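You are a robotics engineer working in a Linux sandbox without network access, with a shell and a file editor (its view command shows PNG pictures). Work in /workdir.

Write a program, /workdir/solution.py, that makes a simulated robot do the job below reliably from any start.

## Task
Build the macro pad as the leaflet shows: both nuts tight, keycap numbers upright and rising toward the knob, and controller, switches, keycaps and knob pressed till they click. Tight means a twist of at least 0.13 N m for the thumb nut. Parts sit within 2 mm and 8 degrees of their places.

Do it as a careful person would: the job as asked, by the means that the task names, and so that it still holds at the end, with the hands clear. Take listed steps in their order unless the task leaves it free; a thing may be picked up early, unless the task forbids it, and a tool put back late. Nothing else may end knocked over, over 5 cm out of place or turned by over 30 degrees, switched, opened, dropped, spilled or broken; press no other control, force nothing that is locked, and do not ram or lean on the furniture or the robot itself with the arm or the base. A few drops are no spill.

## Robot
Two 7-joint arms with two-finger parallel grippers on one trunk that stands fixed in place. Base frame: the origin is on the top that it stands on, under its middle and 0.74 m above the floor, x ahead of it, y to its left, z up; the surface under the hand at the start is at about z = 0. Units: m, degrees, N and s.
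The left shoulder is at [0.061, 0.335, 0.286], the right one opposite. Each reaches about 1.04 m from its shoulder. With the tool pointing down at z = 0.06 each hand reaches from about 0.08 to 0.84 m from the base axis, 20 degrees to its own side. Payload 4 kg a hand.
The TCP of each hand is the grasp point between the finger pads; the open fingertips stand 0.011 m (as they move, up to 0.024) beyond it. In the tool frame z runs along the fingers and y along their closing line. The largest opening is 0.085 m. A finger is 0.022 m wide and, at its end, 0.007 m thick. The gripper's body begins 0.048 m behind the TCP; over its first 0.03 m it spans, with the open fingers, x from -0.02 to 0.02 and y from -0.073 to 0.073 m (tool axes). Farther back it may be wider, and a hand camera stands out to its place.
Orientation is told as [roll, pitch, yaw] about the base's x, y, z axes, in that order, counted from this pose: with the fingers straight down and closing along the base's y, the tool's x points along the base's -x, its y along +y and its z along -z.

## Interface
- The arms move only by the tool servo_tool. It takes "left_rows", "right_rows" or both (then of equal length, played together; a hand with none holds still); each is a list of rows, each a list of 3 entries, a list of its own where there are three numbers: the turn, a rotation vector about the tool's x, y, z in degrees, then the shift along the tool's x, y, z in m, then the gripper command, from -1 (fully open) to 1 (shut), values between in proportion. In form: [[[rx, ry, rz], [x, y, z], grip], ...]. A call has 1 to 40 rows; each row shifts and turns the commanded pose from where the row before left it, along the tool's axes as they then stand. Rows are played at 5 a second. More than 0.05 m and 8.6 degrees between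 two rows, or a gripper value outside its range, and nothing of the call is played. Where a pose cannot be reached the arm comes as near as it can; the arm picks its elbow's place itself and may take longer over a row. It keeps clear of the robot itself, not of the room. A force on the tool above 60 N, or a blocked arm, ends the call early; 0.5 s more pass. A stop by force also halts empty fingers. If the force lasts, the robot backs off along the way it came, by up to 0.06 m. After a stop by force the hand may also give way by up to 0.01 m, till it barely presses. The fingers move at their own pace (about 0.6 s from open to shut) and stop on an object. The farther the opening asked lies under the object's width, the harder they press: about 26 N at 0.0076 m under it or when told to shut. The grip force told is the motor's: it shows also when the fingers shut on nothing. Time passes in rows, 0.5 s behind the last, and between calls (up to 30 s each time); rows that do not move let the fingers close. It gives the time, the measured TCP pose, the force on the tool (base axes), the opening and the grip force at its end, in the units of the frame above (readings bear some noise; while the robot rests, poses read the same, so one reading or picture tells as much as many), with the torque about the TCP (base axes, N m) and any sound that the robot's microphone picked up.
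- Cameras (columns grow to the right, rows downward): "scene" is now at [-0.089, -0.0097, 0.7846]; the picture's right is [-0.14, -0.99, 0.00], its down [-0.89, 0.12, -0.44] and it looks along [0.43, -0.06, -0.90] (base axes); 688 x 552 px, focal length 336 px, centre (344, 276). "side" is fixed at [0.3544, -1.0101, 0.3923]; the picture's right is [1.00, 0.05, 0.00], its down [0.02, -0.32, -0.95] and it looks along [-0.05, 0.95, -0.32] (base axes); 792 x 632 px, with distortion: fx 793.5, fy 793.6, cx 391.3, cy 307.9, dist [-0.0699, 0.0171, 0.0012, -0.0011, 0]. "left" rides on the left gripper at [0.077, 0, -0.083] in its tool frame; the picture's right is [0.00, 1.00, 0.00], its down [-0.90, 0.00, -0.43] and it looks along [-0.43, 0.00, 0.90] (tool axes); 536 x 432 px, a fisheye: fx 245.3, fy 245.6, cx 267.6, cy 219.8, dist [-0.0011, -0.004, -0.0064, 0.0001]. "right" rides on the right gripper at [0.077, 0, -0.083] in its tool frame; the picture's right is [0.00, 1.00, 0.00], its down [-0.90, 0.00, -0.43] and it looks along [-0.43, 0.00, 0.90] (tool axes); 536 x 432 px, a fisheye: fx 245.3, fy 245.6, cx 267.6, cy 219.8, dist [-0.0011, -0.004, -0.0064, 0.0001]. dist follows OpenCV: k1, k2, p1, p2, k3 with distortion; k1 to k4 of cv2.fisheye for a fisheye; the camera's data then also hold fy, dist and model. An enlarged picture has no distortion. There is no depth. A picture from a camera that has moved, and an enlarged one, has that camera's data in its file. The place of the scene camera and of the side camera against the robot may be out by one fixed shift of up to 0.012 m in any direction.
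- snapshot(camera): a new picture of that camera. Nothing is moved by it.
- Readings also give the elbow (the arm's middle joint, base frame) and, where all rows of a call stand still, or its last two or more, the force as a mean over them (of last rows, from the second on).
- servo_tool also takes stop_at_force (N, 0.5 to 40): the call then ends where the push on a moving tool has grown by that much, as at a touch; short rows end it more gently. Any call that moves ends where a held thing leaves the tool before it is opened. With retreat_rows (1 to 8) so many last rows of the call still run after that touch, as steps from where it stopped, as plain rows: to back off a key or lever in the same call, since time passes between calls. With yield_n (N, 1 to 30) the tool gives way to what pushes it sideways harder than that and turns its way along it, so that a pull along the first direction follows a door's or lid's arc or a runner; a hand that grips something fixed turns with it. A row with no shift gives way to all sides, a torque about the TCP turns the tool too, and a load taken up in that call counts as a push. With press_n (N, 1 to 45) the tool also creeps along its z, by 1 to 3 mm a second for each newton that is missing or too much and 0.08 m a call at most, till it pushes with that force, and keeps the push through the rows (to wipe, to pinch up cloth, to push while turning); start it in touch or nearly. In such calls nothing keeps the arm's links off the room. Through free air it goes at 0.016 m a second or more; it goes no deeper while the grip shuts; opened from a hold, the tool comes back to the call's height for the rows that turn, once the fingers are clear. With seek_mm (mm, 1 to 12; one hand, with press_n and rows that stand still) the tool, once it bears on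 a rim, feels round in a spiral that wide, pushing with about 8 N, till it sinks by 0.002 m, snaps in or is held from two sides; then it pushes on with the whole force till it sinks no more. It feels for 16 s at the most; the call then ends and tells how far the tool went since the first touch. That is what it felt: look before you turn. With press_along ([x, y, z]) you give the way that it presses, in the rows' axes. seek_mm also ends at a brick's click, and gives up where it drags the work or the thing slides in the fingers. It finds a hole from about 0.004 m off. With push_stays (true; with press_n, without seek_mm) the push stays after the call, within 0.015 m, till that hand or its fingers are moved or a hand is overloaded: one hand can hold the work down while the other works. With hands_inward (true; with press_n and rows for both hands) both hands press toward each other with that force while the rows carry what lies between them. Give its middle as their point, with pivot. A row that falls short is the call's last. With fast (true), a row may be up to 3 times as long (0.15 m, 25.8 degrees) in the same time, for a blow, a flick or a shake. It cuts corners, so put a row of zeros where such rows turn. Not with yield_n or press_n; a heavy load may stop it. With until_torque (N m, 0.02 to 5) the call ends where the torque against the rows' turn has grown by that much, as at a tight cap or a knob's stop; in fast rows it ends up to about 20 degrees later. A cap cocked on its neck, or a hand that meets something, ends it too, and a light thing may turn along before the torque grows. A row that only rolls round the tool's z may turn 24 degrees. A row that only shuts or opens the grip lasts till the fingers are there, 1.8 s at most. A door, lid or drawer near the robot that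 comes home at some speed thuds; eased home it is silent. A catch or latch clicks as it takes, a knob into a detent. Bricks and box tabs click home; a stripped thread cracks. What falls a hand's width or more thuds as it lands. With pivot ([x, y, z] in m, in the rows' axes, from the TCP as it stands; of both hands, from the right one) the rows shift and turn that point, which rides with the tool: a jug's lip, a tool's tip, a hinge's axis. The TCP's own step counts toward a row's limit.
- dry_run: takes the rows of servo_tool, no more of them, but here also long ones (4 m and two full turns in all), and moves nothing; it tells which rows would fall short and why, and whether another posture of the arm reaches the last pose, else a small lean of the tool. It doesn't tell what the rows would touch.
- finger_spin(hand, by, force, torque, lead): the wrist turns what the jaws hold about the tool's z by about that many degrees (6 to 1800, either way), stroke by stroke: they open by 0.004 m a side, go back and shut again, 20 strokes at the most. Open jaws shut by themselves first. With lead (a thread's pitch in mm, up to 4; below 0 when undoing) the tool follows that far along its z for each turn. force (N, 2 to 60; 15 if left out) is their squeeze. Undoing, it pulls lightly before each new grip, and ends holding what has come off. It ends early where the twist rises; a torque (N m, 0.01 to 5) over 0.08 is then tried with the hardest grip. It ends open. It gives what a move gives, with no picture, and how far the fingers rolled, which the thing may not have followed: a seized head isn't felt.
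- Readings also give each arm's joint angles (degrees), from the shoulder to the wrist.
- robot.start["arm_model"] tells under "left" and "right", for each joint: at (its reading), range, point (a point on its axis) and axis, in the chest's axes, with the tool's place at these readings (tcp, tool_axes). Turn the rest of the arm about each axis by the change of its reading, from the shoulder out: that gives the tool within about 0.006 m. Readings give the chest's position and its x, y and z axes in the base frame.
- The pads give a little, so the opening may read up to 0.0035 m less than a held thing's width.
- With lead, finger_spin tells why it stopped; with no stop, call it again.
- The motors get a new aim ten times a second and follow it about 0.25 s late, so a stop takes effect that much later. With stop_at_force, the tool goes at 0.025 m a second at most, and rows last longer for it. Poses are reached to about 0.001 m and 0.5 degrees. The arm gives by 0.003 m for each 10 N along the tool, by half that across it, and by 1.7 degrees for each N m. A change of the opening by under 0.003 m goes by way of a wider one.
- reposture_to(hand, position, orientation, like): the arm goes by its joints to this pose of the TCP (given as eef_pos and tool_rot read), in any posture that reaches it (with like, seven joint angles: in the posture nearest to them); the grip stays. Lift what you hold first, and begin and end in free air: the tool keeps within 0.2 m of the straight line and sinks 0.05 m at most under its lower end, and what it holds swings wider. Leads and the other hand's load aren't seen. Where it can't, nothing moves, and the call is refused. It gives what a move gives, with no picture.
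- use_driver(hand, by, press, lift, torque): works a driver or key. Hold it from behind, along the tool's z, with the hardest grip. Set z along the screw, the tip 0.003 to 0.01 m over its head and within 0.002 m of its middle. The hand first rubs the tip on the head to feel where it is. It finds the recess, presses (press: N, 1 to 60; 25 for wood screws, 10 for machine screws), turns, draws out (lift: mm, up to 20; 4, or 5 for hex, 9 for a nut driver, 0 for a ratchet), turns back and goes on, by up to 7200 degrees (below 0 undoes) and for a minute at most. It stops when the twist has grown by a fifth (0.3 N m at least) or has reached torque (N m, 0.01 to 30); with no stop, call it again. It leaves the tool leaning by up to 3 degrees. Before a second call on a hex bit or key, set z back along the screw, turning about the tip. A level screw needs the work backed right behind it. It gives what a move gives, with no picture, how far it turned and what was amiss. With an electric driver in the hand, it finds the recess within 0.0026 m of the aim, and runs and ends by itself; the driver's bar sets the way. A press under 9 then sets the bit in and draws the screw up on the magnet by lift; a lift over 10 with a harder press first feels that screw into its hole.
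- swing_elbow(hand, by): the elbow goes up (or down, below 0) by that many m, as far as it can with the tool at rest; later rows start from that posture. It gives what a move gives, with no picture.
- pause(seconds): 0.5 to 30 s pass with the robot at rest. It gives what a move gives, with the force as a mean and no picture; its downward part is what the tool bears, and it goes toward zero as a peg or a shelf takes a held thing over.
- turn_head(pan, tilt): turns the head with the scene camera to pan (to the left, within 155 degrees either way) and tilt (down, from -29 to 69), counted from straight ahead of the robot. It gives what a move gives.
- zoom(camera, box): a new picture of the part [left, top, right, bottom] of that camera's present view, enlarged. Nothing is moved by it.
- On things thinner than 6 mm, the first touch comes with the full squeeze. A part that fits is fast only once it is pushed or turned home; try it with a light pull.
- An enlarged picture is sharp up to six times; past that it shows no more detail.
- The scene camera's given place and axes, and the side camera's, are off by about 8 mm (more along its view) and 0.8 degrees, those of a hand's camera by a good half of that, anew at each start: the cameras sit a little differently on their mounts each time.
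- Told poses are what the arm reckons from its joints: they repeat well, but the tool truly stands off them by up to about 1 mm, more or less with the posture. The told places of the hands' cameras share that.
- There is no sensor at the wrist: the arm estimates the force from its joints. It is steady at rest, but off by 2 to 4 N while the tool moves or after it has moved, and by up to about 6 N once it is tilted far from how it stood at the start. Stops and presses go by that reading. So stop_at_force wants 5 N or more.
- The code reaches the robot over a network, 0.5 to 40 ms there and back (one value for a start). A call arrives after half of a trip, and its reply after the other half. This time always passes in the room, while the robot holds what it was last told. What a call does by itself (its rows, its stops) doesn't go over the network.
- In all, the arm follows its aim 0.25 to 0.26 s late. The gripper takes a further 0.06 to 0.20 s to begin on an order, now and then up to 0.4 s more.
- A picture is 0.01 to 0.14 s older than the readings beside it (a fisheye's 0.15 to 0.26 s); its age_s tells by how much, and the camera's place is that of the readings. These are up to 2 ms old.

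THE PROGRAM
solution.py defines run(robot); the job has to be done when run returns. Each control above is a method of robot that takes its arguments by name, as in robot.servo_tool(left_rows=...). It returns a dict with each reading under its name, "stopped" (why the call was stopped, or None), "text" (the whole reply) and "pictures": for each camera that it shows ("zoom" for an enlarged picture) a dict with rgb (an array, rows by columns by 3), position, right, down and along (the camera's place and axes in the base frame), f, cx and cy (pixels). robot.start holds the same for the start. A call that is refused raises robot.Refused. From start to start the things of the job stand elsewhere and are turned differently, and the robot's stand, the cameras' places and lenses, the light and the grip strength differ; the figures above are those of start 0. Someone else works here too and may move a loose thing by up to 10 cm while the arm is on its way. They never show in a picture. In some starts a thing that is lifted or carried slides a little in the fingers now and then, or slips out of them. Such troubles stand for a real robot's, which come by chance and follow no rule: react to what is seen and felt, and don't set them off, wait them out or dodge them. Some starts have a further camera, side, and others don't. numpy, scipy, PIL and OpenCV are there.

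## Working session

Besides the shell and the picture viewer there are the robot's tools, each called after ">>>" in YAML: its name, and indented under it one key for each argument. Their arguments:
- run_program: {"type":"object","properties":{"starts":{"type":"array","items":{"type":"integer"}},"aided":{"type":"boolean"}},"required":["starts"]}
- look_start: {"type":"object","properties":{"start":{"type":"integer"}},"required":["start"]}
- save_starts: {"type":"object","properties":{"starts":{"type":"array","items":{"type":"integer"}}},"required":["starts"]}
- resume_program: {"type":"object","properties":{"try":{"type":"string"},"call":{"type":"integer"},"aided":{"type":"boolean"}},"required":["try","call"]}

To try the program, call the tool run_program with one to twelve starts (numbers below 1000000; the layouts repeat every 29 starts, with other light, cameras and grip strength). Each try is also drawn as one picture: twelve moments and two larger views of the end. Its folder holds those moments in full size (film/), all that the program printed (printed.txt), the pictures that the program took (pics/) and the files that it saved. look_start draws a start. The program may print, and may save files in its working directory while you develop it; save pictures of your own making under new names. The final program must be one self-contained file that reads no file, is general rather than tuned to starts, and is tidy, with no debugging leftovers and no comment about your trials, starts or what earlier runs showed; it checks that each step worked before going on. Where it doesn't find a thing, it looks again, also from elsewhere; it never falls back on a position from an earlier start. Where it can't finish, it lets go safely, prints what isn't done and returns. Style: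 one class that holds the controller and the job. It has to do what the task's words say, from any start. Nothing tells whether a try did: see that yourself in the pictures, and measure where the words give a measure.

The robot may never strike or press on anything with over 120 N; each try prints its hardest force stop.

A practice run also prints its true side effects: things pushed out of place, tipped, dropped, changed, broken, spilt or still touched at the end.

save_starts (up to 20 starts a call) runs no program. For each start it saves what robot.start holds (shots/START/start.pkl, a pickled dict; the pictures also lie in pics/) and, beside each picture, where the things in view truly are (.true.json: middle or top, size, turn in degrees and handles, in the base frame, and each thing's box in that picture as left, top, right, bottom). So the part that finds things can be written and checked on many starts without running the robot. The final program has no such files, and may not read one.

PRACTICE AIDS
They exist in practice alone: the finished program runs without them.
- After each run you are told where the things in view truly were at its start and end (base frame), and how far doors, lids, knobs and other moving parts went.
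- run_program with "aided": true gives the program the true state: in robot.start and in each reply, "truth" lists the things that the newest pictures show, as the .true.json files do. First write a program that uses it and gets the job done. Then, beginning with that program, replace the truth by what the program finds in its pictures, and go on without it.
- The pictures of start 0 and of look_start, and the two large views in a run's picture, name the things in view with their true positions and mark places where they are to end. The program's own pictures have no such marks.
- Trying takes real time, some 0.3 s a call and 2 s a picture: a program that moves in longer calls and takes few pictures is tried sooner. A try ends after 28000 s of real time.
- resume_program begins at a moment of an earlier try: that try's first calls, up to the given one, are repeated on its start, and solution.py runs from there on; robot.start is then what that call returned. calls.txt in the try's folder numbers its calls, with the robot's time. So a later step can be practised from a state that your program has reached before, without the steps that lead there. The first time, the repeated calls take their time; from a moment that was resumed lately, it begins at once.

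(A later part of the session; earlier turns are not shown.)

```bash
cd /workdir && grep -v '_pad\|_held' runs/016_start2/log.txt | cut -c1-150 | tail -n +9 | awk '!/seated/ || p; /===== 4/{p=1}' | head -120
```

```text
c263 t300 r34 off True 0.749 4.801 0.124 0
c263 t300 r34 roll -30 190 [43.80 27.80 -2.60 130.70 1.30 21.30 146.50]
c266 t304 r42 stroke 168.750 4.870 2.865 16.800 (0.200 0.400 -2.400) (0.050 -0.030 0.070)
c266 t304 r42 roll -195 15 [78.70 33.40 45 131.80 -48.30 32.60 29.70]
c279 t318 r62 stroke 236.250 4.332 2.546 16.800 (0.400 -4.000 -0.400) (0.140 0.020 0.050)
c279 t318 r62 roll -240 0 [85.20 37.10 54.70 131.70 -53.60 38.20 -6.50]
c289 t332 r83 stroke 258.750 3.709 3.184 16.800 (0.600 -4.300 3.800) (0.180 0.050 0.010)
c289 t332 r83 roll -285 15 [79.40 33.40 45.10 131.50 -46.70 32.80 -32.70]
c300 t348 r109 stroke 281.250 2.820 4.275 16.800 (-2.800 -3.000 -0.500) (0.290 0.060 0.170)
c300 t348 r110 roll -285 70 [69.70 30.20 30.50 131.20 -34.80 26.90 -41.80]
c313 t362 r128 stroke 33.750 2.910 2.751 16.500 (0.900 -2.400 -0.400) (0.030 -0.130 0.070)
c313 t362 r128 roll -25 300 [16 36.30 -42.90 129.30 49.50 32.60 122.50]
c316 t367 r144 stroke 281.250 2.244 11.008 16.800 (0.900 -4.100 -1.200) (0.120 0.150 -0.150)
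c316 t367 r144 roll -300 55 [72.20 30.90 33.70 131.40 -37.80 27.20 -69.20]
c329 t384 r169 stroke 281.250 1.655 3.282 16.800 (1.000 -3.900 -1.000) (0.200 0.270 -0.100)
c329 t384 r169 roll -295 60 [71.40 30.80 32.60 131.40 -37 26.80 -51.30]
c339 t396 r189 stroke 33.750 1.436 10.795 18.200 (4.600 -1.800 -0.400) (0.070 0.030 -0.120)
c339 t396 r190 roll -30 300 [16 36 -42.10 129.30 48.30 31.70 122.90]
c342 t402 r206 stroke 281.250 0.968 10.844 18.200 (1.200 -3.000 -0.400) (0.060 -0.120 0.000)
c342 t402 r206 roll -300 55 [72.60 31.20 34.30 131.30 -38.60 27.50 -69.40]
c353 t416 r230 stroke 236.250 0.720 2.669 16.800 (-1.800 -2.000 0.300) (-0.030 0.100 0.030)
c353 t416 r230 roll -250 110 [61.40 29 19.50 131.10 -24.40 23.30 -20.40]
c356 t420 r239 stroke 101.250 -0.273 10.784 16.800 (0.900 0.300 -0.900) (-0.100 -0.070 0.310)
c356 t420 r239 roll -300 0 [88.60 40.60 59.90 131.80 -58 41.40 -85.70]
c369 t433 r255 stroke 56.250 0.510 8.107 17.500 (0.600 -2.300 3.200) (-0.080 0.040 0.030)
c369 t433 r255 roll -105 260 [30.60 30.50 -21 130 26.90 23.50 69.50]
c372 t436 r260 stroke 56.250 -0.012 4.963 18.200 (-2.000 1.000 -1.000) (-0.010 0.050 0.030)
c372 t436 r260 roll -155 205 [41.40 28.90 -6.90 130.20 8.70 21.40 31.70]
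c375 t439 r265 stroke 56.250 0.531 0.855 17.200 (2.800 -0.900 0.400) (0.240 -0.020 -0.190)
c375 t439 r265 roll -205 150 [52.50 28.40 7.70 130.80 -10 21 -5.30]
c378 t442 r270 stroke 56.250 0.050 0.620 17.200 (-0.200 -1.400 -1.300) (-0.060 0.250 0.140)
c384 t448 r275 ===== 4 controller
c389 t461 r284 389_controller 0.206 -0.035 0.546 [207.3 -170.2 10.1] yaw -135.5 tilt 100.5
c395 t473 r292 395_controller 0.820 0.677 0.643 [201.9 372.6 -0.3] yaw -132.6 tilt 0.2
c395 t473 r292 grasp right (0 -222.579 0) -0.002 0.484 0.061 0.803 0.022 [78 73 -0 18 0 90 59]
c399 t477 r295 399_close 0.800 [202.0 372.9 -0.1] yaw -132.7 tilt 0.3
c404 t482 r298 down None [-0.28 -0.61 -0.22] (0.700 -0.300 -0.200)
c405 t483 r299 shut 0.018 29.200 (0.700 -0.400 -0.200)
c409 t486 r303 seating 0.554 0.000 0.013 [64 35 -0 100 0 45 118] 179.811
c421 t499 r323 TEXT servo_tool (heard: snap)
c421 t499 r323 set in stopped in row 4 (right [-0.14 -0.04 0.41] (0.800 0.100 1.000)
c423 t500 r325 off True 0.093 0.319 0.136 0.128
c428 t506 r331 press None -0.518 (-1.600 -3.800 14.300)
c429 t508 r334 press stopped in row 6 (right -0.218 (0.800 -0.500 2.600)
c433 t511 r337 433_seated 0.846 [-0.0 -0.1 0.6] yaw 0.1 tilt 0.2
c434 t512 r338 ===== 5 switch
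c438 t517 r343 438_switch 0.155 0.703 0.912 [465.8 -233.2 7.8] yaw 6.9 tilt 30.2
c439 t517 r344 439_switch 0.149 0.643 0.470 [485.6 -176.5 7.9] yaw 10.3 tilt 32.0
c443 t523 r351 443_switch 0.699 0.719 0.818 [161.9 139.9 9.4] yaw -88.0 tilt 31.6
c443 t523 r351 grasp right (0 1.956 32) 0.002 0.778 0.228 1.450 0.008 [76 48 -42 100 64 74 -147]
c448 t538 r362 448_close 0.633 [161.8 140.4 8.2] yaw -88.0 tilt 31.0
c450 t542 r364 down None [0.36 -0.38 0.28] (2.600 -1.500 -0.800)
c451 t543 r365 shut 0.015 28.400 (2.400 -1.800 -0.600)
c456 t546 r371 seating 0.229 0.004 0.018 [58 31 -0 107 -4 46 -145] 174.792
c466 t560 r393 set in None [-0.44 0.11 3.21] (1.200 -1.400 3.100)
c468 t561 r397 off False 0.358 2.807 0.074 0.017
c469 t563 r399 seating 0.014 0.003 0.020 [60 30 -0 111 -1 41 -153] 178.732
c477 t570 r409 set in None [-0.26 0.16 3.33] (-0.500 -1.600 3.800)
c479 t571 r413 off False 0.303 3.228 0.133 0.188
c480 t572 r415 seating 0.014 0.003 0.020 [61 29 -0 111 0 40 -156] 179.175
c486 t578 r426 set in None [0.15 0.32 3.62] (-0.700 -1.200 2.500)
c488 t579 r430 off False 0.401 3.617 0.150 0.024
c489 t581 r433 seating 0.014 0.003 0.020 [60 30 -0 111 -1 41 -154] 178.692
c494 t586 r440 set in None [-0.14 0.12 3.36] (1.200 -0.400 1.600)
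c496 t587 r443 off False 0.120 3.359 0.121 0.289
c497 t589 r446 seating 0.020 0.003 0.020 [59 30 -0 110 -2 41 -152] 177.892
c502 t593 r454 set in None [-0.53 0.29 3.61] (0.100 1.500 2.700)
c504 t594 r458 off False 0.437 3.611 0.061 0.047
c505 t596 r461 seating 0.022 0.003 0.020 [59 30 -0 110 -2 41 -152] 177.890
c513 t603 r470 set in None [-0.53 -0.05 3.23] (0.900 0.300 4.000)
c515 t604 r474 off False 0.430 3.230 0.097 0.239
c529 t622 r495 529_switch 0.678 0.665 0.783 [341.3 1.7 7.7] yaw -173.4 tilt 30.3
c529 t622 r495 grasp right (0 -83.442 30) 0.002 0.781 0.221 0.400 0.019 [64 51 -0 75 16 81 -153]
c534 t629 r501 534_close 0.689 [341.1 1.3 7.8] yaw -173.4 tilt 30.3
c539 t634 r504 down None [0.16 -0.25 -0.84] (3.400 1.000 -1.200)
c540 t635 r505 shut 0.013 28.500 (2.900 0.500 1.800)
c545 t639 r509 seating 0.080 0.001 0.021 [61 30 -0 111 0 40 -148] 179.112
c557 t651 r521 TEXT servo_tool (heard: snap)
c557 t651 r521 set in None [-0.24 -0.07 -0.06] (1.900 -0.700 1.200)
c559 t652 r523 off True 0.418 0.412 0.331 0.144
c564 t658 r528 press None -1.045 (-2.400 -1.500 15.700)
c565 t659 r531 press stopped in row 6 (right -0.745 (0.100 -1.200 3.300)
c569 t662 r534 569_seated 0.481 [0.6 0.1 1.9] yaw 0.1 tilt 0.5
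c570 t664 r535 ===== 6 switch
c574 t666 r539 574_switch 0.792 0.779 0.794 [169.0 -33.2 8.5] yaw 22.8 tilt 29.5
c574 t666 r539 grasp left (0 112.801 30) 0.002 0.778 0.219 0.987 0.020 [52 55 -37 78 21 86 156]
c580 t688 r556 580_close 0.668 [168.5 -35.2 7.7] yaw 22.9 tilt 30.5
c582 t691 r557 down None [-0.27 -0.06 -0.11] (1.100 1.000 0.300)
c583 t692 r558 shut 0.015 28.500 (1.300 0.800 0.100)
c601 t719 r592 601_switch 0.859 0.761 0.778 [339.4 21.5 8.4] yaw 1.5 tilt 30.2
c601 t719 r592 grasp left (0 91.501 30) 0.000 0.667 0.451 1.016 0.019 [70 52 19 76 1 79 -147]
c606 t733 r602 606_close 0.717 [338.0 20.8 8.2] yaw 1.4 tilt 30.9
c608 t736 r604 down None [0.38 -0.34 -0.36] (2.900 0.300 0.400)
c609 t737 r605 shut 0.013 28.600 (1.900 -0.600 1.200)
c614 t741 r610 seating 0.293 0.001 0.022 [58 28 0 114 0 39 -151] 178.712
c626 t753 r626 set in None [-0.16 0.00 1.86] (-0.100 0.500 4.200)
c628 t754 r629 off True 0.240 2.374 0.694 0.490
c634 t761 r637 TEXT servo_tool (heard: snap)
c634 t761 r637 press None -2.735 (-0.400 3.300 15.600)
c635 t763 r640 press stopped in row 6 (left -2.435 (1.300 1.400 3.900)
c639 t766 r644 639_seated 0.581 [-0.3 0.0 1.2] yaw -0.3 tilt 1.6
c640 t767 r644 ===== 7 switch
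c644 t770 r647 644_switch 0.798 0.664 0.698 [198.4 51.2 8.3] yaw -45.1 tilt 30.6
c644 t770 r648 grasp left (0 44.921 31) 0.002 0.778 0.223 1.283 0.006 [90 36 0 111 25 59 -153]
c648 t775 r652 648_close 0.713 [198.3 51.5 8.6] yaw -45.1 tilt 31.3
c650 t778 r654 down None [0.42 0.50 -0.80] (1.700 0.400 1.500)
c651 t779 r655 shut 0.013 28.800 (2.500 0.000 4.100)
c656 t782 r659 seating 0.361 0.002 0.021 [59 29 0 113 -0 37 28] 178.757
c665 t799 r676 set in None [-0.43 -0.00 1.11] (1.100 0.500 3.700)
c667 t800 r678 off True 0.053 0.888 0.384 0.158
c672 t805 r683 TEXT servo_tool (heard: snap)
c672 t805 r683 press None -1.995 (-0.300 2.100 16.700)
c673 t807 r685 press stopped in row 6 (left -1.695 (0.600 0.300 3.300)
c677 t810 r688 677_seated 0.515 [0.6 0.0 1.4] yaw 0.8 tilt 0.4
c678 t811 r689 ===== 8 switch
c682 t814 r692 682_switch 0.692 0.659 0.782 [131.2 -124.6 8.2] yaw 168.5 tilt 30.4
c682 t814 r692 grasp left (0 258.517 30) 0.002 0.782 0.225 1.066 0.013 [68 26 0 135 70 -17 -39]
c686 t822 r697 686_close 0.715 [131.1 -124.1 7.6] yaw 168.4 tilt 30.4
c688 t825 r699 down None [0.21 -0.22 -0.13] (-0.100 -0.800 2.600)
c689 t826 r699 shut 0.015 28.800 (-0.400 -0.600 2.300)
```

```bash
cd /workdir; wc -l src/*; grep -v '_pad\|_held' runs/016_start2/log.txt | tail -120 | cut -c1-220
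```

```text
   86 src/p0_head.py
   86 src/p1_shapes.py
  141 src/p2_parts.py
  126 src/p3a_vision.py
  166 src/p3b_find.py
  139 src/p4_arm.py
  176 src/p6a_robot.py
  162 src/p6b_look.py
  195 src/p6c_carry.py
  283 src/p6d_job.py
 1560 total
c892 t1136 r1077 TEXT servo_tool (stops so far: 3, the hardest at 62 N)
c893 t1138 r1078 TEXT pause (stops so far: 3, the hardest at 62 N)
c894 t1138 r1079 894_close 0.570 [383.6 -303.7 -1.1] yaw 6.0 tilt 2.9
c895 t1139 r1080 TEXT servo_tool (stops so far: 3, the hardest at 62 N)
c896 t1140 r1082 TEXT servo_tool (stops so far: 3, the hardest at 62 N)
c896 t1140 r1082 down None [-0.19 0.13 -0.12] (0.800 0.900 -0.800)
c897 t1141 r1083 TEXT servo_tool (stops so far: 3, the hardest at 62 N)
c897 t1141 r1083 shut 0.018 28.900 (0.900 0.800 -0.800)
c898 t1142 r1085 TEXT servo_tool (stops so far: 3, the hardest at 62 N)
c899 t1143 r1086 TEXT servo_tool (stops so far: 3, the hardest at 62 N)
c900 t1144 r1087 TEXT pause (stops so far: 3, the hardest at 62 N)
c901 t1144 r1088 seating 0.289 0.000 0.026 [57 26 -0 117 -3 34 -142] 177.076
c902 t1152 r1100 TEXT reposture_to (stops so far: 3, the hardest at 62 N)
c903 t1153 r1101 TEXT pause (stops so far: 3, the hardest at 62 N)
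c905 t1154 r1103 TEXT servo_tool (stops so far: 3, the hardest at 62 N)
c906 t1155 r1105 TEXT pause (stops so far: 3, the hardest at 62 N)
c908 t1156 r1108 TEXT servo_tool (stops so far: 3, the hardest at 62 N)
c909 t1157 r1109 TEXT servo_tool (stops so far: 3, the hardest at 62 N)
c910 t1158 r1112 TEXT servo_tool (heard: snap, pop stops so far: 3, the hardest at 62 N)
c910 t1158 r1112 set in None [0.35 0.28 -0.19] (2.200 0.100 1.000)
c911 t1159 r1114 TEXT pause (stops so far: 3, the hardest at 62 N)
c912 t1159 r1115 off True 0.420 -0.121 0.375 0.031
c913 t1160 r1117 TEXT servo_tool (stops so far: 3, the hardest at 62 N)
c914 t1161 r1118 TEXT servo_tool (stops so far: 3, the hardest at 62 N)
c915 t1163 r1119 TEXT servo_tool (stops so far: 3, the hardest at 62 N)
c916 t1163 r1120 TEXT servo_tool (stops so far: 3, the hardest at 62 N)
c917 t1164 r1120 TEXT servo_tool (stops so far: 3, the hardest at 62 N)
c918 t1165 r1121 TEXT servo_tool (stops so far: 3, the hardest at 62 N)
c919 t1166 r1125 TEXT servo_tool (stops so far: 3, the hardest at 62 N)
c919 t1166 r1125 press None 0.083 (-0.700 -3.500 21.500)
c920 t1168 r1131 TEXT servo_tool (stops so far: 3, the hardest at 62 N)
c920 t1168 r1131 press stopped in row 6 (right 0.283 (1.400 -0.700 3.600)
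c921 t1169 r1133 TEXT servo_tool (stops so far: 3, the hardest at 62 N)
c922 t1170 r1134 TEXT servo_tool (stops so far: 3, the hardest at 62 N)
c923 t1172 r1135 TEXT pause (stops so far: 3, the hardest at 62 N)
c924 t1172 r1136 924_seated 0.630 [0.5 -0.1 1.3] yaw 90.6 tilt 1.4
c925 t1173 r1137 TEXT servo_tool (stops so far: 3, the hardest at 62 N)
c925 t1173 r1137 ===== 13 keycap F3
c926 t1185 r1147 TEXT reposture_to (stops so far: 3, the hardest at 62 N)
c927 t1188 r1149 TEXT reposture_to (stops so far: 3, the hardest at 62 N)
c928 t1191 r1152 TEXT reposture_to (stops so far: 3, the hardest at 62 N)
c929 t1192 r1153 TEXT pause (stops so far: 3, the hardest at 62 N)
c931 t1192 r1154 931_keycapF3 0.656 0.709 0.679 [193.6 -358.2 -2.5] yaw 66.2 tilt 1.5
c931 t1192 r1154 legend 0.378 [193.6 -358.2 -2.5] yaw -113.8 tilt 1.5
c931 t1192 r1155 grasp left (90 -113.822 0) 0.002 0.568 0.154 0.430 0.019 [79 68 0 28 0 84 35]
c932 t1195 r1157 TEXT reposture_to (stops so far: 3, the hardest at 62 N)
c933 t1196 r1158 TEXT servo_tool (stops so far: 3, the hardest at 62 N)
c934 t1197 r1158 TEXT pause (stops so far: 3, the hardest at 62 N)
c935 t1197 r1159 935_close 0.545 [193.8 -358.0 -0.1] yaw -114.2 tilt 0.7
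c936 t1199 r1160 TEXT servo_tool (stops so far: 3, the hardest at 62 N)
c937 t1200 r1161 TEXT reposture_to (stops so far: 3, the hardest at 62 N)
c938 t1201 r1162 TEXT pause (stops so far: 3, the hardest at 62 N)
c940 t1201 r1164 940_keycapF3 0.605 0.688 0.698 [193.3 -357.9 -0.5] yaw 66.4 tilt 0.7
c940 t1201 r1164 legend 0.382 [193.3 -357.9 -0.5] yaw -113.6 tilt 0.7
c940 t1201 r1164 grasp left (90 -113.620 -1) 0.002 0.659 0.185 0.430 0.018 [79 70 0 25 1 87 34]
c941 t1203 r1165 TEXT reposture_to (stops so far: 3, the hardest at 62 N)
c942 t1204 r1166 TEXT servo_tool (stops so far: 3, the hardest at 62 N)
c943 t1206 r1167 TEXT pause (stops so far: 3, the hardest at 62 N)
c944 t1206 r1168 944_close 0.541 [194.3 -357.0 -1.4] yaw -113.9 tilt 0.9
c945 t1207 r1169 TEXT servo_tool (stops so far: 3, the hardest at 62 N)
c946 t1209 r1170 TEXT reposture_to (stops so far: 3, the hardest at 62 N)
c947 t1210 r1171 TEXT pause (stops so far: 3, the hardest at 62 N)
c949 t1210 r1172 949_keycapF3 0.624 0.696 0.700 [193.6 -358.0 -0.8] yaw 66.3 tilt 0.8
c949 t1210 r1172 legend 0.390 [193.6 -358.0 -0.8] yaw -113.7 tilt 0.8
c949 t1210 r1172 grasp left (90 -113.706 -1) 0.002 0.659 0.189 0.426 0.018 [79 70 0 24 1 87 34]
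c950 t1211 r1174 TEXT reposture_to (stops so far: 3, the hardest at 62 N)
c951 t1213 r1175 TEXT servo_tool (stops so far: 3, the hardest at 62 N)
c952 t1214 r1176 TEXT pause (stops so far: 3, the hardest at 62 N)
c953 t1214 r1177 953_close 0.533 [193.9 -357.6 -0.9] yaw -114.2 tilt 0.8
c954 t1215 r1178 TEXT servo_tool (stops so far: 3, the hardest at 62 N)
c955 t1217 r1179 TEXT reposture_to (stops so far: 3, the hardest at 62 N)
c956 t1218 r1180 TEXT pause (stops so far: 3, the hardest at 62 N)
c958 t1218 r1181 958_keycapF3 0.599 0.700 0.689 [193.6 -357.9 -1.1] yaw 66.3 tilt 0.7
c958 t1218 r1181 legend 0.381 [193.6 -357.9 -1.1] yaw -113.7 tilt 0.7
c958 t1218 r1182 grasp left (90 -113.733 -1) 0.002 0.659 0.187 0.427 0.018 [79 70 0 25 1 87 34]
c959 t1220 r1183 TEXT reposture_to (stops so far: 3, the hardest at 62 N)
c960 t1221 r1184 TEXT servo_tool (stops so far: 3, the hardest at 62 N)
c961 t1222 r1184 TEXT pause (stops so far: 3, the hardest at 62 N)
c962 t1222 r1185 962_close 0.535 [193.9 -357.7 -0.8] yaw -114.4 tilt 0.6
c963 t1224 r1186 TEXT servo_tool (stops so far: 3, the hardest at 62 N)
c964 t1225 r1187 TEXT reposture_to (stops so far: 3, the hardest at 62 N)
c965 t1226 r1188 TEXT pause (stops so far: 3, the hardest at 62 N)
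c967 t1226 r1189 967_keycapF3 0.611 0.687 0.693 [193.6 -358.3 -0.7] yaw 66.3 tilt 0.8
c967 t1226 r1189 legend 0.390 [193.6 -358.3 -0.7] yaw -113.7 tilt 0.8
c967 t1226 r1189 grasp left (90 -113.731 -1) 0.002 0.659 0.189 0.431 0.018 [79 70 0 24 1 87 34]
c968 t1228 r1191 TEXT reposture_to (stops so far: 3, the hardest at 62 N)
c969 t1230 r1192 TEXT servo_tool (stops so far: 3, the hardest at 62 N)
c970 t1231 r1192 TEXT pause (stops so far: 3, the hardest at 62 N)
c971 t1231 r1193 971_close 0.529 [194.1 -357.7 -1.1] yaw -114.2 tilt 0.6
c972 t1232 r1195 TEXT servo_tool (stops so far: 3, the hardest at 62 N)
c973 t1234 r1196 TEXT reposture_to (stops so far: 3, the hardest at 62 N)
c974 t1235 r1196 TEXT pause (stops so far: 3, the hardest at 62 N)
c976 t1235 r1198 976_keycapF3 0.603 0.686 0.684 [193.5 -358.1 -0.7] yaw 66.2 tilt 0.7
c976 t1235 r1198 legend 0.387 [193.5 -358.1 -0.7] yaw -113.8 tilt 0.7
c976 t1235 r1198 grasp left (90 -113.777 0) 0.002 0.660 0.151 0.355 0.020 [79 68 0 28 0 84 35]
c977 t1236 r1199 TEXT reposture_to (stops so far: 3, the hardest at 62 N)
c978 t1238 r1200 TEXT servo_tool (stops so far: 3, the hardest at 62 N)
c979 t1239 r1201 TEXT pause (stops so far: 3, the hardest at 62 N)
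c980 t1239 r1202 980_close 0.540 [193.7 -357.9 0.0] yaw -113.8 tilt 0.9
c981 t1240 r1203 TEXT servo_tool (stops so far: 3, the hardest at 62 N)
c982 t1242 r1204 TEXT reposture_to (stops so far: 3, the hardest at 62 N)
c983 t1243 r1205 TEXT pause (stops so far: 3, the hardest at 62 N)
c985 t1243 r1207 985_keycapF3 0.612 0.678 0.678 [193.5 -358.2 -0.3] yaw 66.4 tilt 0.8
c985 t1243 r1207 legend 0.379 [193.5 -358.2 -0.3] yaw -113.6 tilt 0.8
c985 t1243 r1207 grasp left (90 -113.640 -1) 0.002 0.659 0.185 0.428 0.018 [79 70 0 24 1 87 34]
c986 t1245 r1208 TEXT reposture_to (stops so far: 3, the hardest at 62 N)
c987 t1246 r1209 TEXT servo_tool (stops so far: 3, the hardest at 62 N)
c988 t1247 r1210 TEXT pause (stops so far: 3, the hardest at 62 N)
c989 t1247 r1211 989_close 0.524 [194.1 -357.3 -1.0] yaw -114.1 tilt 0.8
c990 t1249 r1212 TEXT servo_tool (stops so far: 3, the hardest at 62 N)
c991 t1250 r1213 TEXT reposture_to (stops so far: 3, the hardest at 62 N)
c992 t1251 r1214 TEXT pause (stops so far: 3, the hardest at 62 N)
c994 t1251 r1216 994_keycapF3 0.612 0.683 0.686 [193.6 -358.0 -0.3] yaw 66.3 tilt 0.8
c994 t1251 r1216 legend 0.389 [193.6 -358.0 -0.3] yaw -113.7 tilt 0.8
c994 t1251 r1216 grasp left (90 -113.743 -1) 0.002 0.659 0.189 0.425 0.018 [79 70 0 25 1 87 34]
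c995 t1253 r1217 TEXT reposture_to (stops so far: 3, the hardest at 62 N)
c996 t1254 r1218 TEXT servo_tool (stops so far: 3, the hardest at 62 N)
c997 t1256 r1219 TEXT pause (stops so far: 3, the hardest at 62 N)
c998 t1256 r1220 998_close 0.530 [194.0 -357.4 -1.1] yaw -114.0 tilt 0.8
c999 t1257 r1221 TEXT servo_tool (stops so far: 3, the hardest at 62 N)
```

```bash
cd /workdir; cat src/p0_head.py src/p1_shapes.py src/p2_parts.py
```

```text
"""Builds the macro pad: board, plate, nuts, controller, switches, keycaps and knob, in that order.

Every part is found by its colour, measured by fitting an edge model to hand camera pictures,
measured again in the fingers, and led to its seat by what the same camera sees of the seat.
Lengths are in m, but the shapes of the parts are written in mm.
"""
import itertools
from types import SimpleNamespace as Record

import cv2
import numpy as np
from scipy.spatial.transform import Rotation

MM = 0.001
UP = np.array([0.0, 0.0, 1.0])
TABLE_LOW, TABLE_HIGH = (-0.12, -0.85), (0.9, 0.85)  # the stretch of the base frame's x and y that is searched


# ---------------------------------------------------------------- poses (4 x 4 matrices)

def shift(x=0.0, y=0.0, z=0.0):
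    pose = np.eye(4)
    pose[:3, 3] = x, y, z
    return pose


def turn(axis, degrees):
    i, j = {"x": (1, 2), "y": (2, 0), "z": (0, 1)}[axis]
    c, s = np.cos(np.radians(degrees)), np.sin(np.radians(degrees))
    pose = np.eye(4)
    pose[i, i], pose[i, j], pose[j, i], pose[j, j] = c, -s, s, c
    return pose


def frame(axes, origin):
    pose = np.eye(4)
    pose[:3, :3], pose[:3, 3] = axes, origin
    return pose


def inverse(pose):
    return frame(pose[:3, :3].T, -pose[:3, :3].T @ pose[:3, 3])


def apply(pose, points):
    return np.asarray(points) @ pose[:3, :3].T + pose[:3, 3]


def moved(pose, step):
    """The pose shifted by step[:3] and turned about its own origin by the rotation vector step[3:]."""
    return frame(Rotation.from_rotvec(step[3:]).as_matrix() @ pose[:3, :3], pose[:3, 3] + step[:3])


def difference(pose, other):
    """The step that takes `other` to `pose`."""
    return np.r_[pose[:3, 3] - other[:3, 3], Rotation.from_matrix(pose[:3, :3] @ other[:3, :3].T).as_rotvec()]


def raised(pose, height):
    return shift(z=height) @ pose


def distance(pose, other):
    return float(np.linalg.norm(pose[:3, 3] - other[:3, 3]))


def angle(pose, other):
    return float(np.degrees(np.arccos(np.clip((np.sum(pose[:3, :3] * other[:3, :3]) - 1) / 2, -1, 1))))


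def tilt(pose):
    return float(np.degrees(np.arccos(np.clip(pose[2, 2], -1, 1))))


def heading(pose):
    return float(np.degrees(np.arctan2(pose[1, 0], pose[0, 0])))


def levelled(pose):
    """The pose laid flat on the table."""
    return shift(*pose[:2, 3]) @ turn("z", heading(pose))


def unit(vectors):
    return vectors / np.maximum(np.linalg.norm(vectors, axis=-1, keepdims=True), 1e-12)


# ---------------------------------------------------------------- shapes

def oblong(half_x, half_y, cut=0.0, at=(0, 0)):
    """Counterclockwise outline of a rectangle, with its corners cut off if asked."""
    x, y = half_x, half_y
    half = [(x, -y + cut), (x, y - cut), (x - cut, y), (-x + cut, y)] if cut else [(x, -y), (x, y)]
    return np.vstack([half, np.negative(half)]) + at


def ring(radius, at=(0, 0), sides=24, start=0.0):
    angles = np.radians(start) + np.arange(sides) * 2 * np.pi / sides
    return radius * np.c_[np.cos(angles), np.sin(angles)] + at


def solid(colour, lower, z0, z1, upper=None, edges="bst"):
    """A convex body between two outlines. The edges that show: bottom, top, and sharp or round sides."""
    low = np.c_[lower, np.full(len(lower), z0)] * MM
    high = np.c_[lower if upper is None else upper, np.full(len(lower), z1)] * MM
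    low_next, high_next = np.roll(low, -1, 0), np.roll(high, -1, 0)
    sides = unit(np.cross(low_next - low, high - low))
    tops = np.tile(UP, (len(low), 1))
    kinds = {"b": (low, low_next, sides, -tops, False), "t": (high, high_next, sides, tops, False),
             "s": (low, high, sides, np.roll(sides, 1, 0), False), "r": (low, high, sides, np.roll(sides, 1, 0), True)}
    planes = np.vstack([np.c_[sides, -np.sum(sides * low, 1)], [0, 0, 1, -z1 * MM], [0, 0, -1, z0 * MM]])
    return Record(colour=colour, lines=[kinds[kind] for kind in edges], planes=planes, corners=np.vstack([low, high]))


def block(x0, x1, y0, y1, top, bottom=0.0):
    """An upright box, given in m."""
    return solid(None, np.array([(x1, y0), (x1, y1), (x0, y1), (x0, y0)]) / MM, bottom / MM, top / MM, edges="t")


def mark(colour, outline, z, facing=1):
    """An outline drawn on a flat face, or the rim of a hole in it."""
    points = np.c_[outline, np.full(len(outline), z)] * MM
    normals = np.tile(UP * facing, (len(points), 1))
    return Record(colour=colour, lines=[(points, np.roll(points, -1, 0), normals, normals, False)],
                  planes=None, corners=points)


def placed(pieces, pose):
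    """The pieces, moved by the pose."""
    axes, result = pose[:3, :3].T, []
    for piece in pieces:
        lines = [(apply(pose, starts), apply(pose, ends), firsts @ axes, seconds @ axes, rounded)
                 for starts, ends, firsts, seconds, rounded in piece.lines]
        result.append(Record(colour=piece.colour, lines=lines, corners=apply(pose, piece.corners),
                             planes=None if piece.planes is None else piece.planes @ inverse(pose)))
    return result


def edge_model(pieces, spacing):
    """Points along the pieces' edges, each with its direction and the normals of the faces beside it."""
    rows = []
    for piece in pieces:
        for starts, ends, firsts, seconds, rounded in piece.lines:
            counts = np.linalg.norm(ends - starts, axis=1) / (spacing * MM)
            counts = np.maximum(1, np.minimum(counts, 20 + counts / 4) + 0.37).astype(int)
            line = np.repeat(np.arange(len(counts)), counts)
            share = (np.arange(len(line)) - (np.cumsum(counts) - counts)[line] + 0.5) / counts[line]
            steps = (ends - starts)[line]
            rows.append(np.c_[starts[line] + share[:, None] * steps, unit(steps), firsts[line], seconds[line],
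                              np.full(len(line), rounded)])
    rows = np.vstack(rows)
    bodies = [piece for piece in pieces if piece.planes is not None]
    return Record(pieces=pieces, points=rows[:, :3], along=rows[:, 3:6], first=rows[:, 6:9], second=rows[:, 9:12],
                  rounded=rows[:, 12] > 0, planes=np.vstack([body.planes for body in bodies]),
                  starts=np.cumsum([0] + [len(body.planes) for body in bodies[:-1]]),
                  corners=np.vstack([body.corners for body in bodies]))


def hidden(model, points, eye):
    """Which points the model's bodies hide from the eye (all in the model's frame)."""
    outside = points @ model.planes[:, :3].T + model.planes[:, 3] + 0.04 * MM
    rate = (eye - points) @ model.planes[:, :3].T
    crossing = -outside / np.where(np.abs(rate) < 1e-12, 1e-12, rate)
    enter = np.maximum.reduceat(np.where(rate < 0, crossing, 0.0), model.starts, axis=1)
    leave = np.minimum.reduceat(np.where(rate >= 0, crossing, 1.0), model.starts, axis=1)
    return (enter < leave).any(1)


def gaps(model, points):
    """About how far each point lies outside the model's bodies."""
    outside = points @ model.planes[:, :3].T + model.planes[:, 3]
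    return np.maximum.reduceat(outside, model.starts, axis=1).min(1)

# ---------------------------------------------------------------- the kit
# The pad's frame: x toward the knob, y away from the yellow stripe, z up from the table.

KEYS = [(-47.625 + 19.05 * i, y) for i, y in enumerate((-6, -2, 3, 6, 3, -2))]
STUDS = [(-76, 5), (76, 5)]
CAP_COLOURS = ("red", "orange", "yellow", "green", "blue", "purple")
BOARD_LEVEL, PLATE_LEVEL, PLATE_TOP = 18.0, 19.6, 24.55
PITCH = 0.8 * MM


def base_shape():
    pieces = [solid("dark", oblong(131, 30, 0.8), 0, 10, edges="t"),
              mark("yellow", oblong(126.5, 2.2, at=(0, -26.5)), 11.2)]
    for x, y in ((-119, 16), (0, 17), (119, 16)):
        pieces += [solid("yellow", ring(3.55, (x, side * y), 6, 30), 11, 18) for side in (-1, 1)]
    for at in STUDS:
        pieces += [solid("yellow", ring(5.55, at, 6, 30), 11, 18), solid("grey", ring(2.5, at, 16), 18, 33, edges="r"),
                   solid("grey", ring(2.5, at, 16), 33, 34, ring(1.5, at, 16), edges="t")]
    return edge_model(pieces, 1.0)


def board_shape():
    pieces = [solid("green", oblong(126, 22), 0, 1.6)]
    pieces += [mark(None, ring(2.85, at, 16), 1.6) for at in STUDS + KEYS]
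    pieces += [solid("dark", oblong(2.15, 17.2, at=(-112 + x, 0)), 1.6, 6.6) for x in (-7.62, 7.62)]
    pieces += [solid("grey", oblong(6, 6, at=(112, 0)), 1.6, 8.1), solid("grey", ring(3, (112, 0)), 8.1, 21, edges="r"),
               solid("grey", ring(3, (112, 0)), 21, 21.8, ring(2, (112, 0)), edges="t")]
    return edge_model(pieces, 1.0)


def plate_shape():
    pieces = [solid("grey", oblong(87, 22), 0, 5)]
    pieces += [mark("wood", oblong(7.1, 7.1, at=at), 5) for at in KEYS]
    pieces += [mark("wood", ring(2.8, at, 16), 5) for at in STUDS]
    return edge_model(pieces, 1.0)


def nut_shape():
    return edge_model([solid("yellow", ring(6.2, sides=16), 0, 2.5, edges="br"),
                       solid("yellow", ring(9, sides=16), 2.5, 11.5, edges="brt"),
                       solid("yellow", ring(9, sides=16), 11.5, 12, ring(8.5, sides=16), edges="t"),
                       mark(None, ring(2.55, sides=16), 12), mark(None, ring(2.55, sides=16), 0, -1)], 0.7)


def controller_shape():
    pieces = [solid("blue", oblong(9, 16.45), 6.4, 8), solid("dark", oblong(3.5, 3.5, at=(0, -3)), 8, 9),
              solid("grey", oblong(4.4, 3.45, 0.7, at=(0, 13.9)), 8, 11, edges="bt")]
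    for x in (-7.62, 7.62):
        pieces += [solid("dark", oblong(1.25, 15.25, at=(x, 0)), 4, 6.4, edges="b"),
                   solid(None, oblong(0.4, 14.4, at=(x, 0)), 0, 4, edges="")]
        pieces += [mark(None, oblong(0.42, 0.42, at=(x, 2.54 * (i - 5.5))), 8.9) for i in range(12)]
    return edge_model(pieces, 0.7)


def switch_shape():
    return edge_model([solid("dark", ring(2, sides=12), -7.7, -4.9, edges="br"),
                       solid("dark", oblong(6.4, 6.4), -4.9, 0, oblong(6.95, 6.95), edges="bs"),
                       solid("grey", oblong(7.8, 7.8, 0.7), 0, 1, edges="bt"),
                       solid("grey", oblong(6.95, 6.95, 0.55), 1, 6.5, oblong(5.8, 5.8, 0.55), edges="bt"),
                       mark("red", oblong(3, 3), 6.6),
                       solid("red", oblong(2.04, 0.67), 6.6, 10.25, edges="st"),
                       solid("red", oblong(0.67, 2.04), 6.6, 10.25, edges="st")], 0.6)


def keycap_shape(colour):
    return edge_model([solid(colour, oblong(9, 9, 0.6), 0, 11.7, oblong(7.4, 7.4, 0.6))], 0.6)


def knob_shape():
    return edge_model([solid("grey", ring(10, sides=32), 0, 15, edges="brt")], 0.7)


def finger_reach(opening):
    """How far the fingertips stand beyond the TCP at this opening."""
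    return np.sqrt((59.4 * MM) ** 2 - (opening / 2 - 4.9 * MM) ** 2) - 35.1 * MM


def pads_shape(opening):
    """The two finger pads in the tool's frame."""
    arc = np.radians([0, 30, 60, 90])
    corner = np.c_[7.4 + 3.6 * np.cos(arc), 3.6 * np.sin(arc) - 3.6]
    outline = np.vstack([(11, -37.2), corner, corner[::-1] * (-1, 1), (-11, -37.2)])
    pad = [solid(None, outline, 0, 1.57, edges="bt"), solid(None, outline, 1.57, 6.6, edges="")]
    for side in (-1, 1):
        pad += placed([mark(None, oblong(3.3, 18, at=(-3.3 * side, -19.2)), 11)], turn("y", 90 * side))
    place = shift(y=-opening / 2, z=finger_reach(opening)) @ turn("x", 90)
    return edge_model(placed(pad, place) + placed(pad, turn("z", 180) @ place), 0.8)


def fingers_shape(opening):
    """The gripper as plain blocks in the tool's frame: the pads, their thicker backs and the body."""
    inner, tip = opening / 2, finger_reach(opening)
    finger = [block(-0.011, 0.011, inner, inner + 0.007, tip, tip - 0.038),
              block(-0.008, 0.008, inner, inner + 0.014, tip - 0.007, tip - 0.038),
              block(-0.016, 0.016, inner + 0.003, inner + 0.04, tip - 0.038, -0.08)]
    body = block(-0.02, 0.02, -0.073, 0.073, -0.048, -0.078)
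    return edge_model(finger + placed(finger, turn("z", 180)) + [body], 2.0)


def make_part(name, model, colours, area, lies, likeness, sides, band, lowest, seats, entry, slack, **more):
    """What the robot knows of a kind of part (mm and degrees).

    colours, area: how it shows from above. lies: how it can rest, as (heading of the tilt's axis, tilt).
    likeness: the turn after which its shape is the same. sides: the headings across which it may be gripped,
    each with half the width and half the length of the face. band: the heights between which the pads hold it.
    lowest: how low on it the fingertips may be. entry: how far above its seat it first meets it.
    slack: how far above its seat it may be let go.
    """
    restings = [turn("x", by) @ turn("z", -about) for about, by in lies]
    restings = [raised(pose, -apply(pose, model.corners)[:, 2].min()) for pose in restings]
    low, high = model.corners.min(0), model.corners.max(0)
    return Record(**{"long": False, "round": False, "legend": False, "clear": 0.55, "faint": 0.35, "started": (entry - 2) * MM, **more}, name=name, model=model, colours=colours,
                  area=area, restings=restings, likeness=likeness, sides=sides, band=np.multiply(band, MM),
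                  lowest=lowest * MM, middle=(low + high) / 2, radius=np.linalg.norm(high - low) / 2,
                  seats=[shift(*np.multiply(seat, MM)) for seat in seats], entry=entry * MM, slack=slack * MM)


def make_kit():
    return Record(
        base=make_part("base", base_shape(), ("dark", "yellow"), 15700, [(0, 0)], 360,
                       [(90, 30, 12)], (1, 10), 1, [], 0, 0, long=True),
        board=make_part("board", board_shape(), ("green",), 11000, [(0, 0)], 360,
                        [(90, 22, 30)], (0, 1.6), -4, [(0, 0, BOARD_LEVEL)], 16, 4, long=True, started=6 * MM),
        plate=make_part("plate", plate_shape(), ("grey",), 7600, [(0, 0)], 360,
                        [(90, 22, 30)], (0, 5), 0.8, [(0, 0, PLATE_LEVEL)], 14.4, 4, long=True, started=6 * MM),
        nut=make_part("nut", nut_shape(), ("yellow",), 260, [(0, 0), (11.25, 90), (0, 180)], 22.5,
                      [(by, 8.83, 1.7) for by in np.arange(11.25, 180, 22.5)], (2.5, 11.5), 2.5,
                      [(*at, PLATE_TOP) for at in STUDS], 9.5, 0, round=True, started=6.5 * MM),
        controller=make_part("controller", controller_shape(), ("blue",), 480,
                             [(0, 0), (0, 180), (90, 101), (270, 101)], 360,
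                             [(0, 9, 15)], (4.5, 8), 4, [(-112, 0, BOARD_LEVEL + 2.6)], 4, 1.5),
        switch=make_part("switch", switch_shape(), ("grey", "red"), 250,
                         [(0, by) for by in (0, 31.3, 74, 110, 136)], 90,
                         [(0, 7.8, 7), (90, 7.8, 7)], (0, 1), -2.2, [(*at, PLATE_TOP) for at in KEYS], 8, 3.5),
        caps=[make_part(f"keycap F{i + 1}", keycap_shape(colour), (colour,), 330, [(0, 0), (0, 97.8), (0, 180)], 90,
                        [(0, 9, 7), (90, 9, 7)], (1, 11.7), 2, [(*KEYS[i], PLATE_TOP + 6)], 5, 1, legend=True)
              for i, colour in enumerate(CAP_COLOURS)],
        knob=make_part("knob", knob_shape(), ("grey",), 300, [(0, 0), (0, 90), (0, 180)], 15,
                       [(by, 10, 1) for by in range(0, 180, 15)], (1, 14), 3,
                       [(112, 0, BOARD_LEVEL + 10)], 12, 1, round=True))
```

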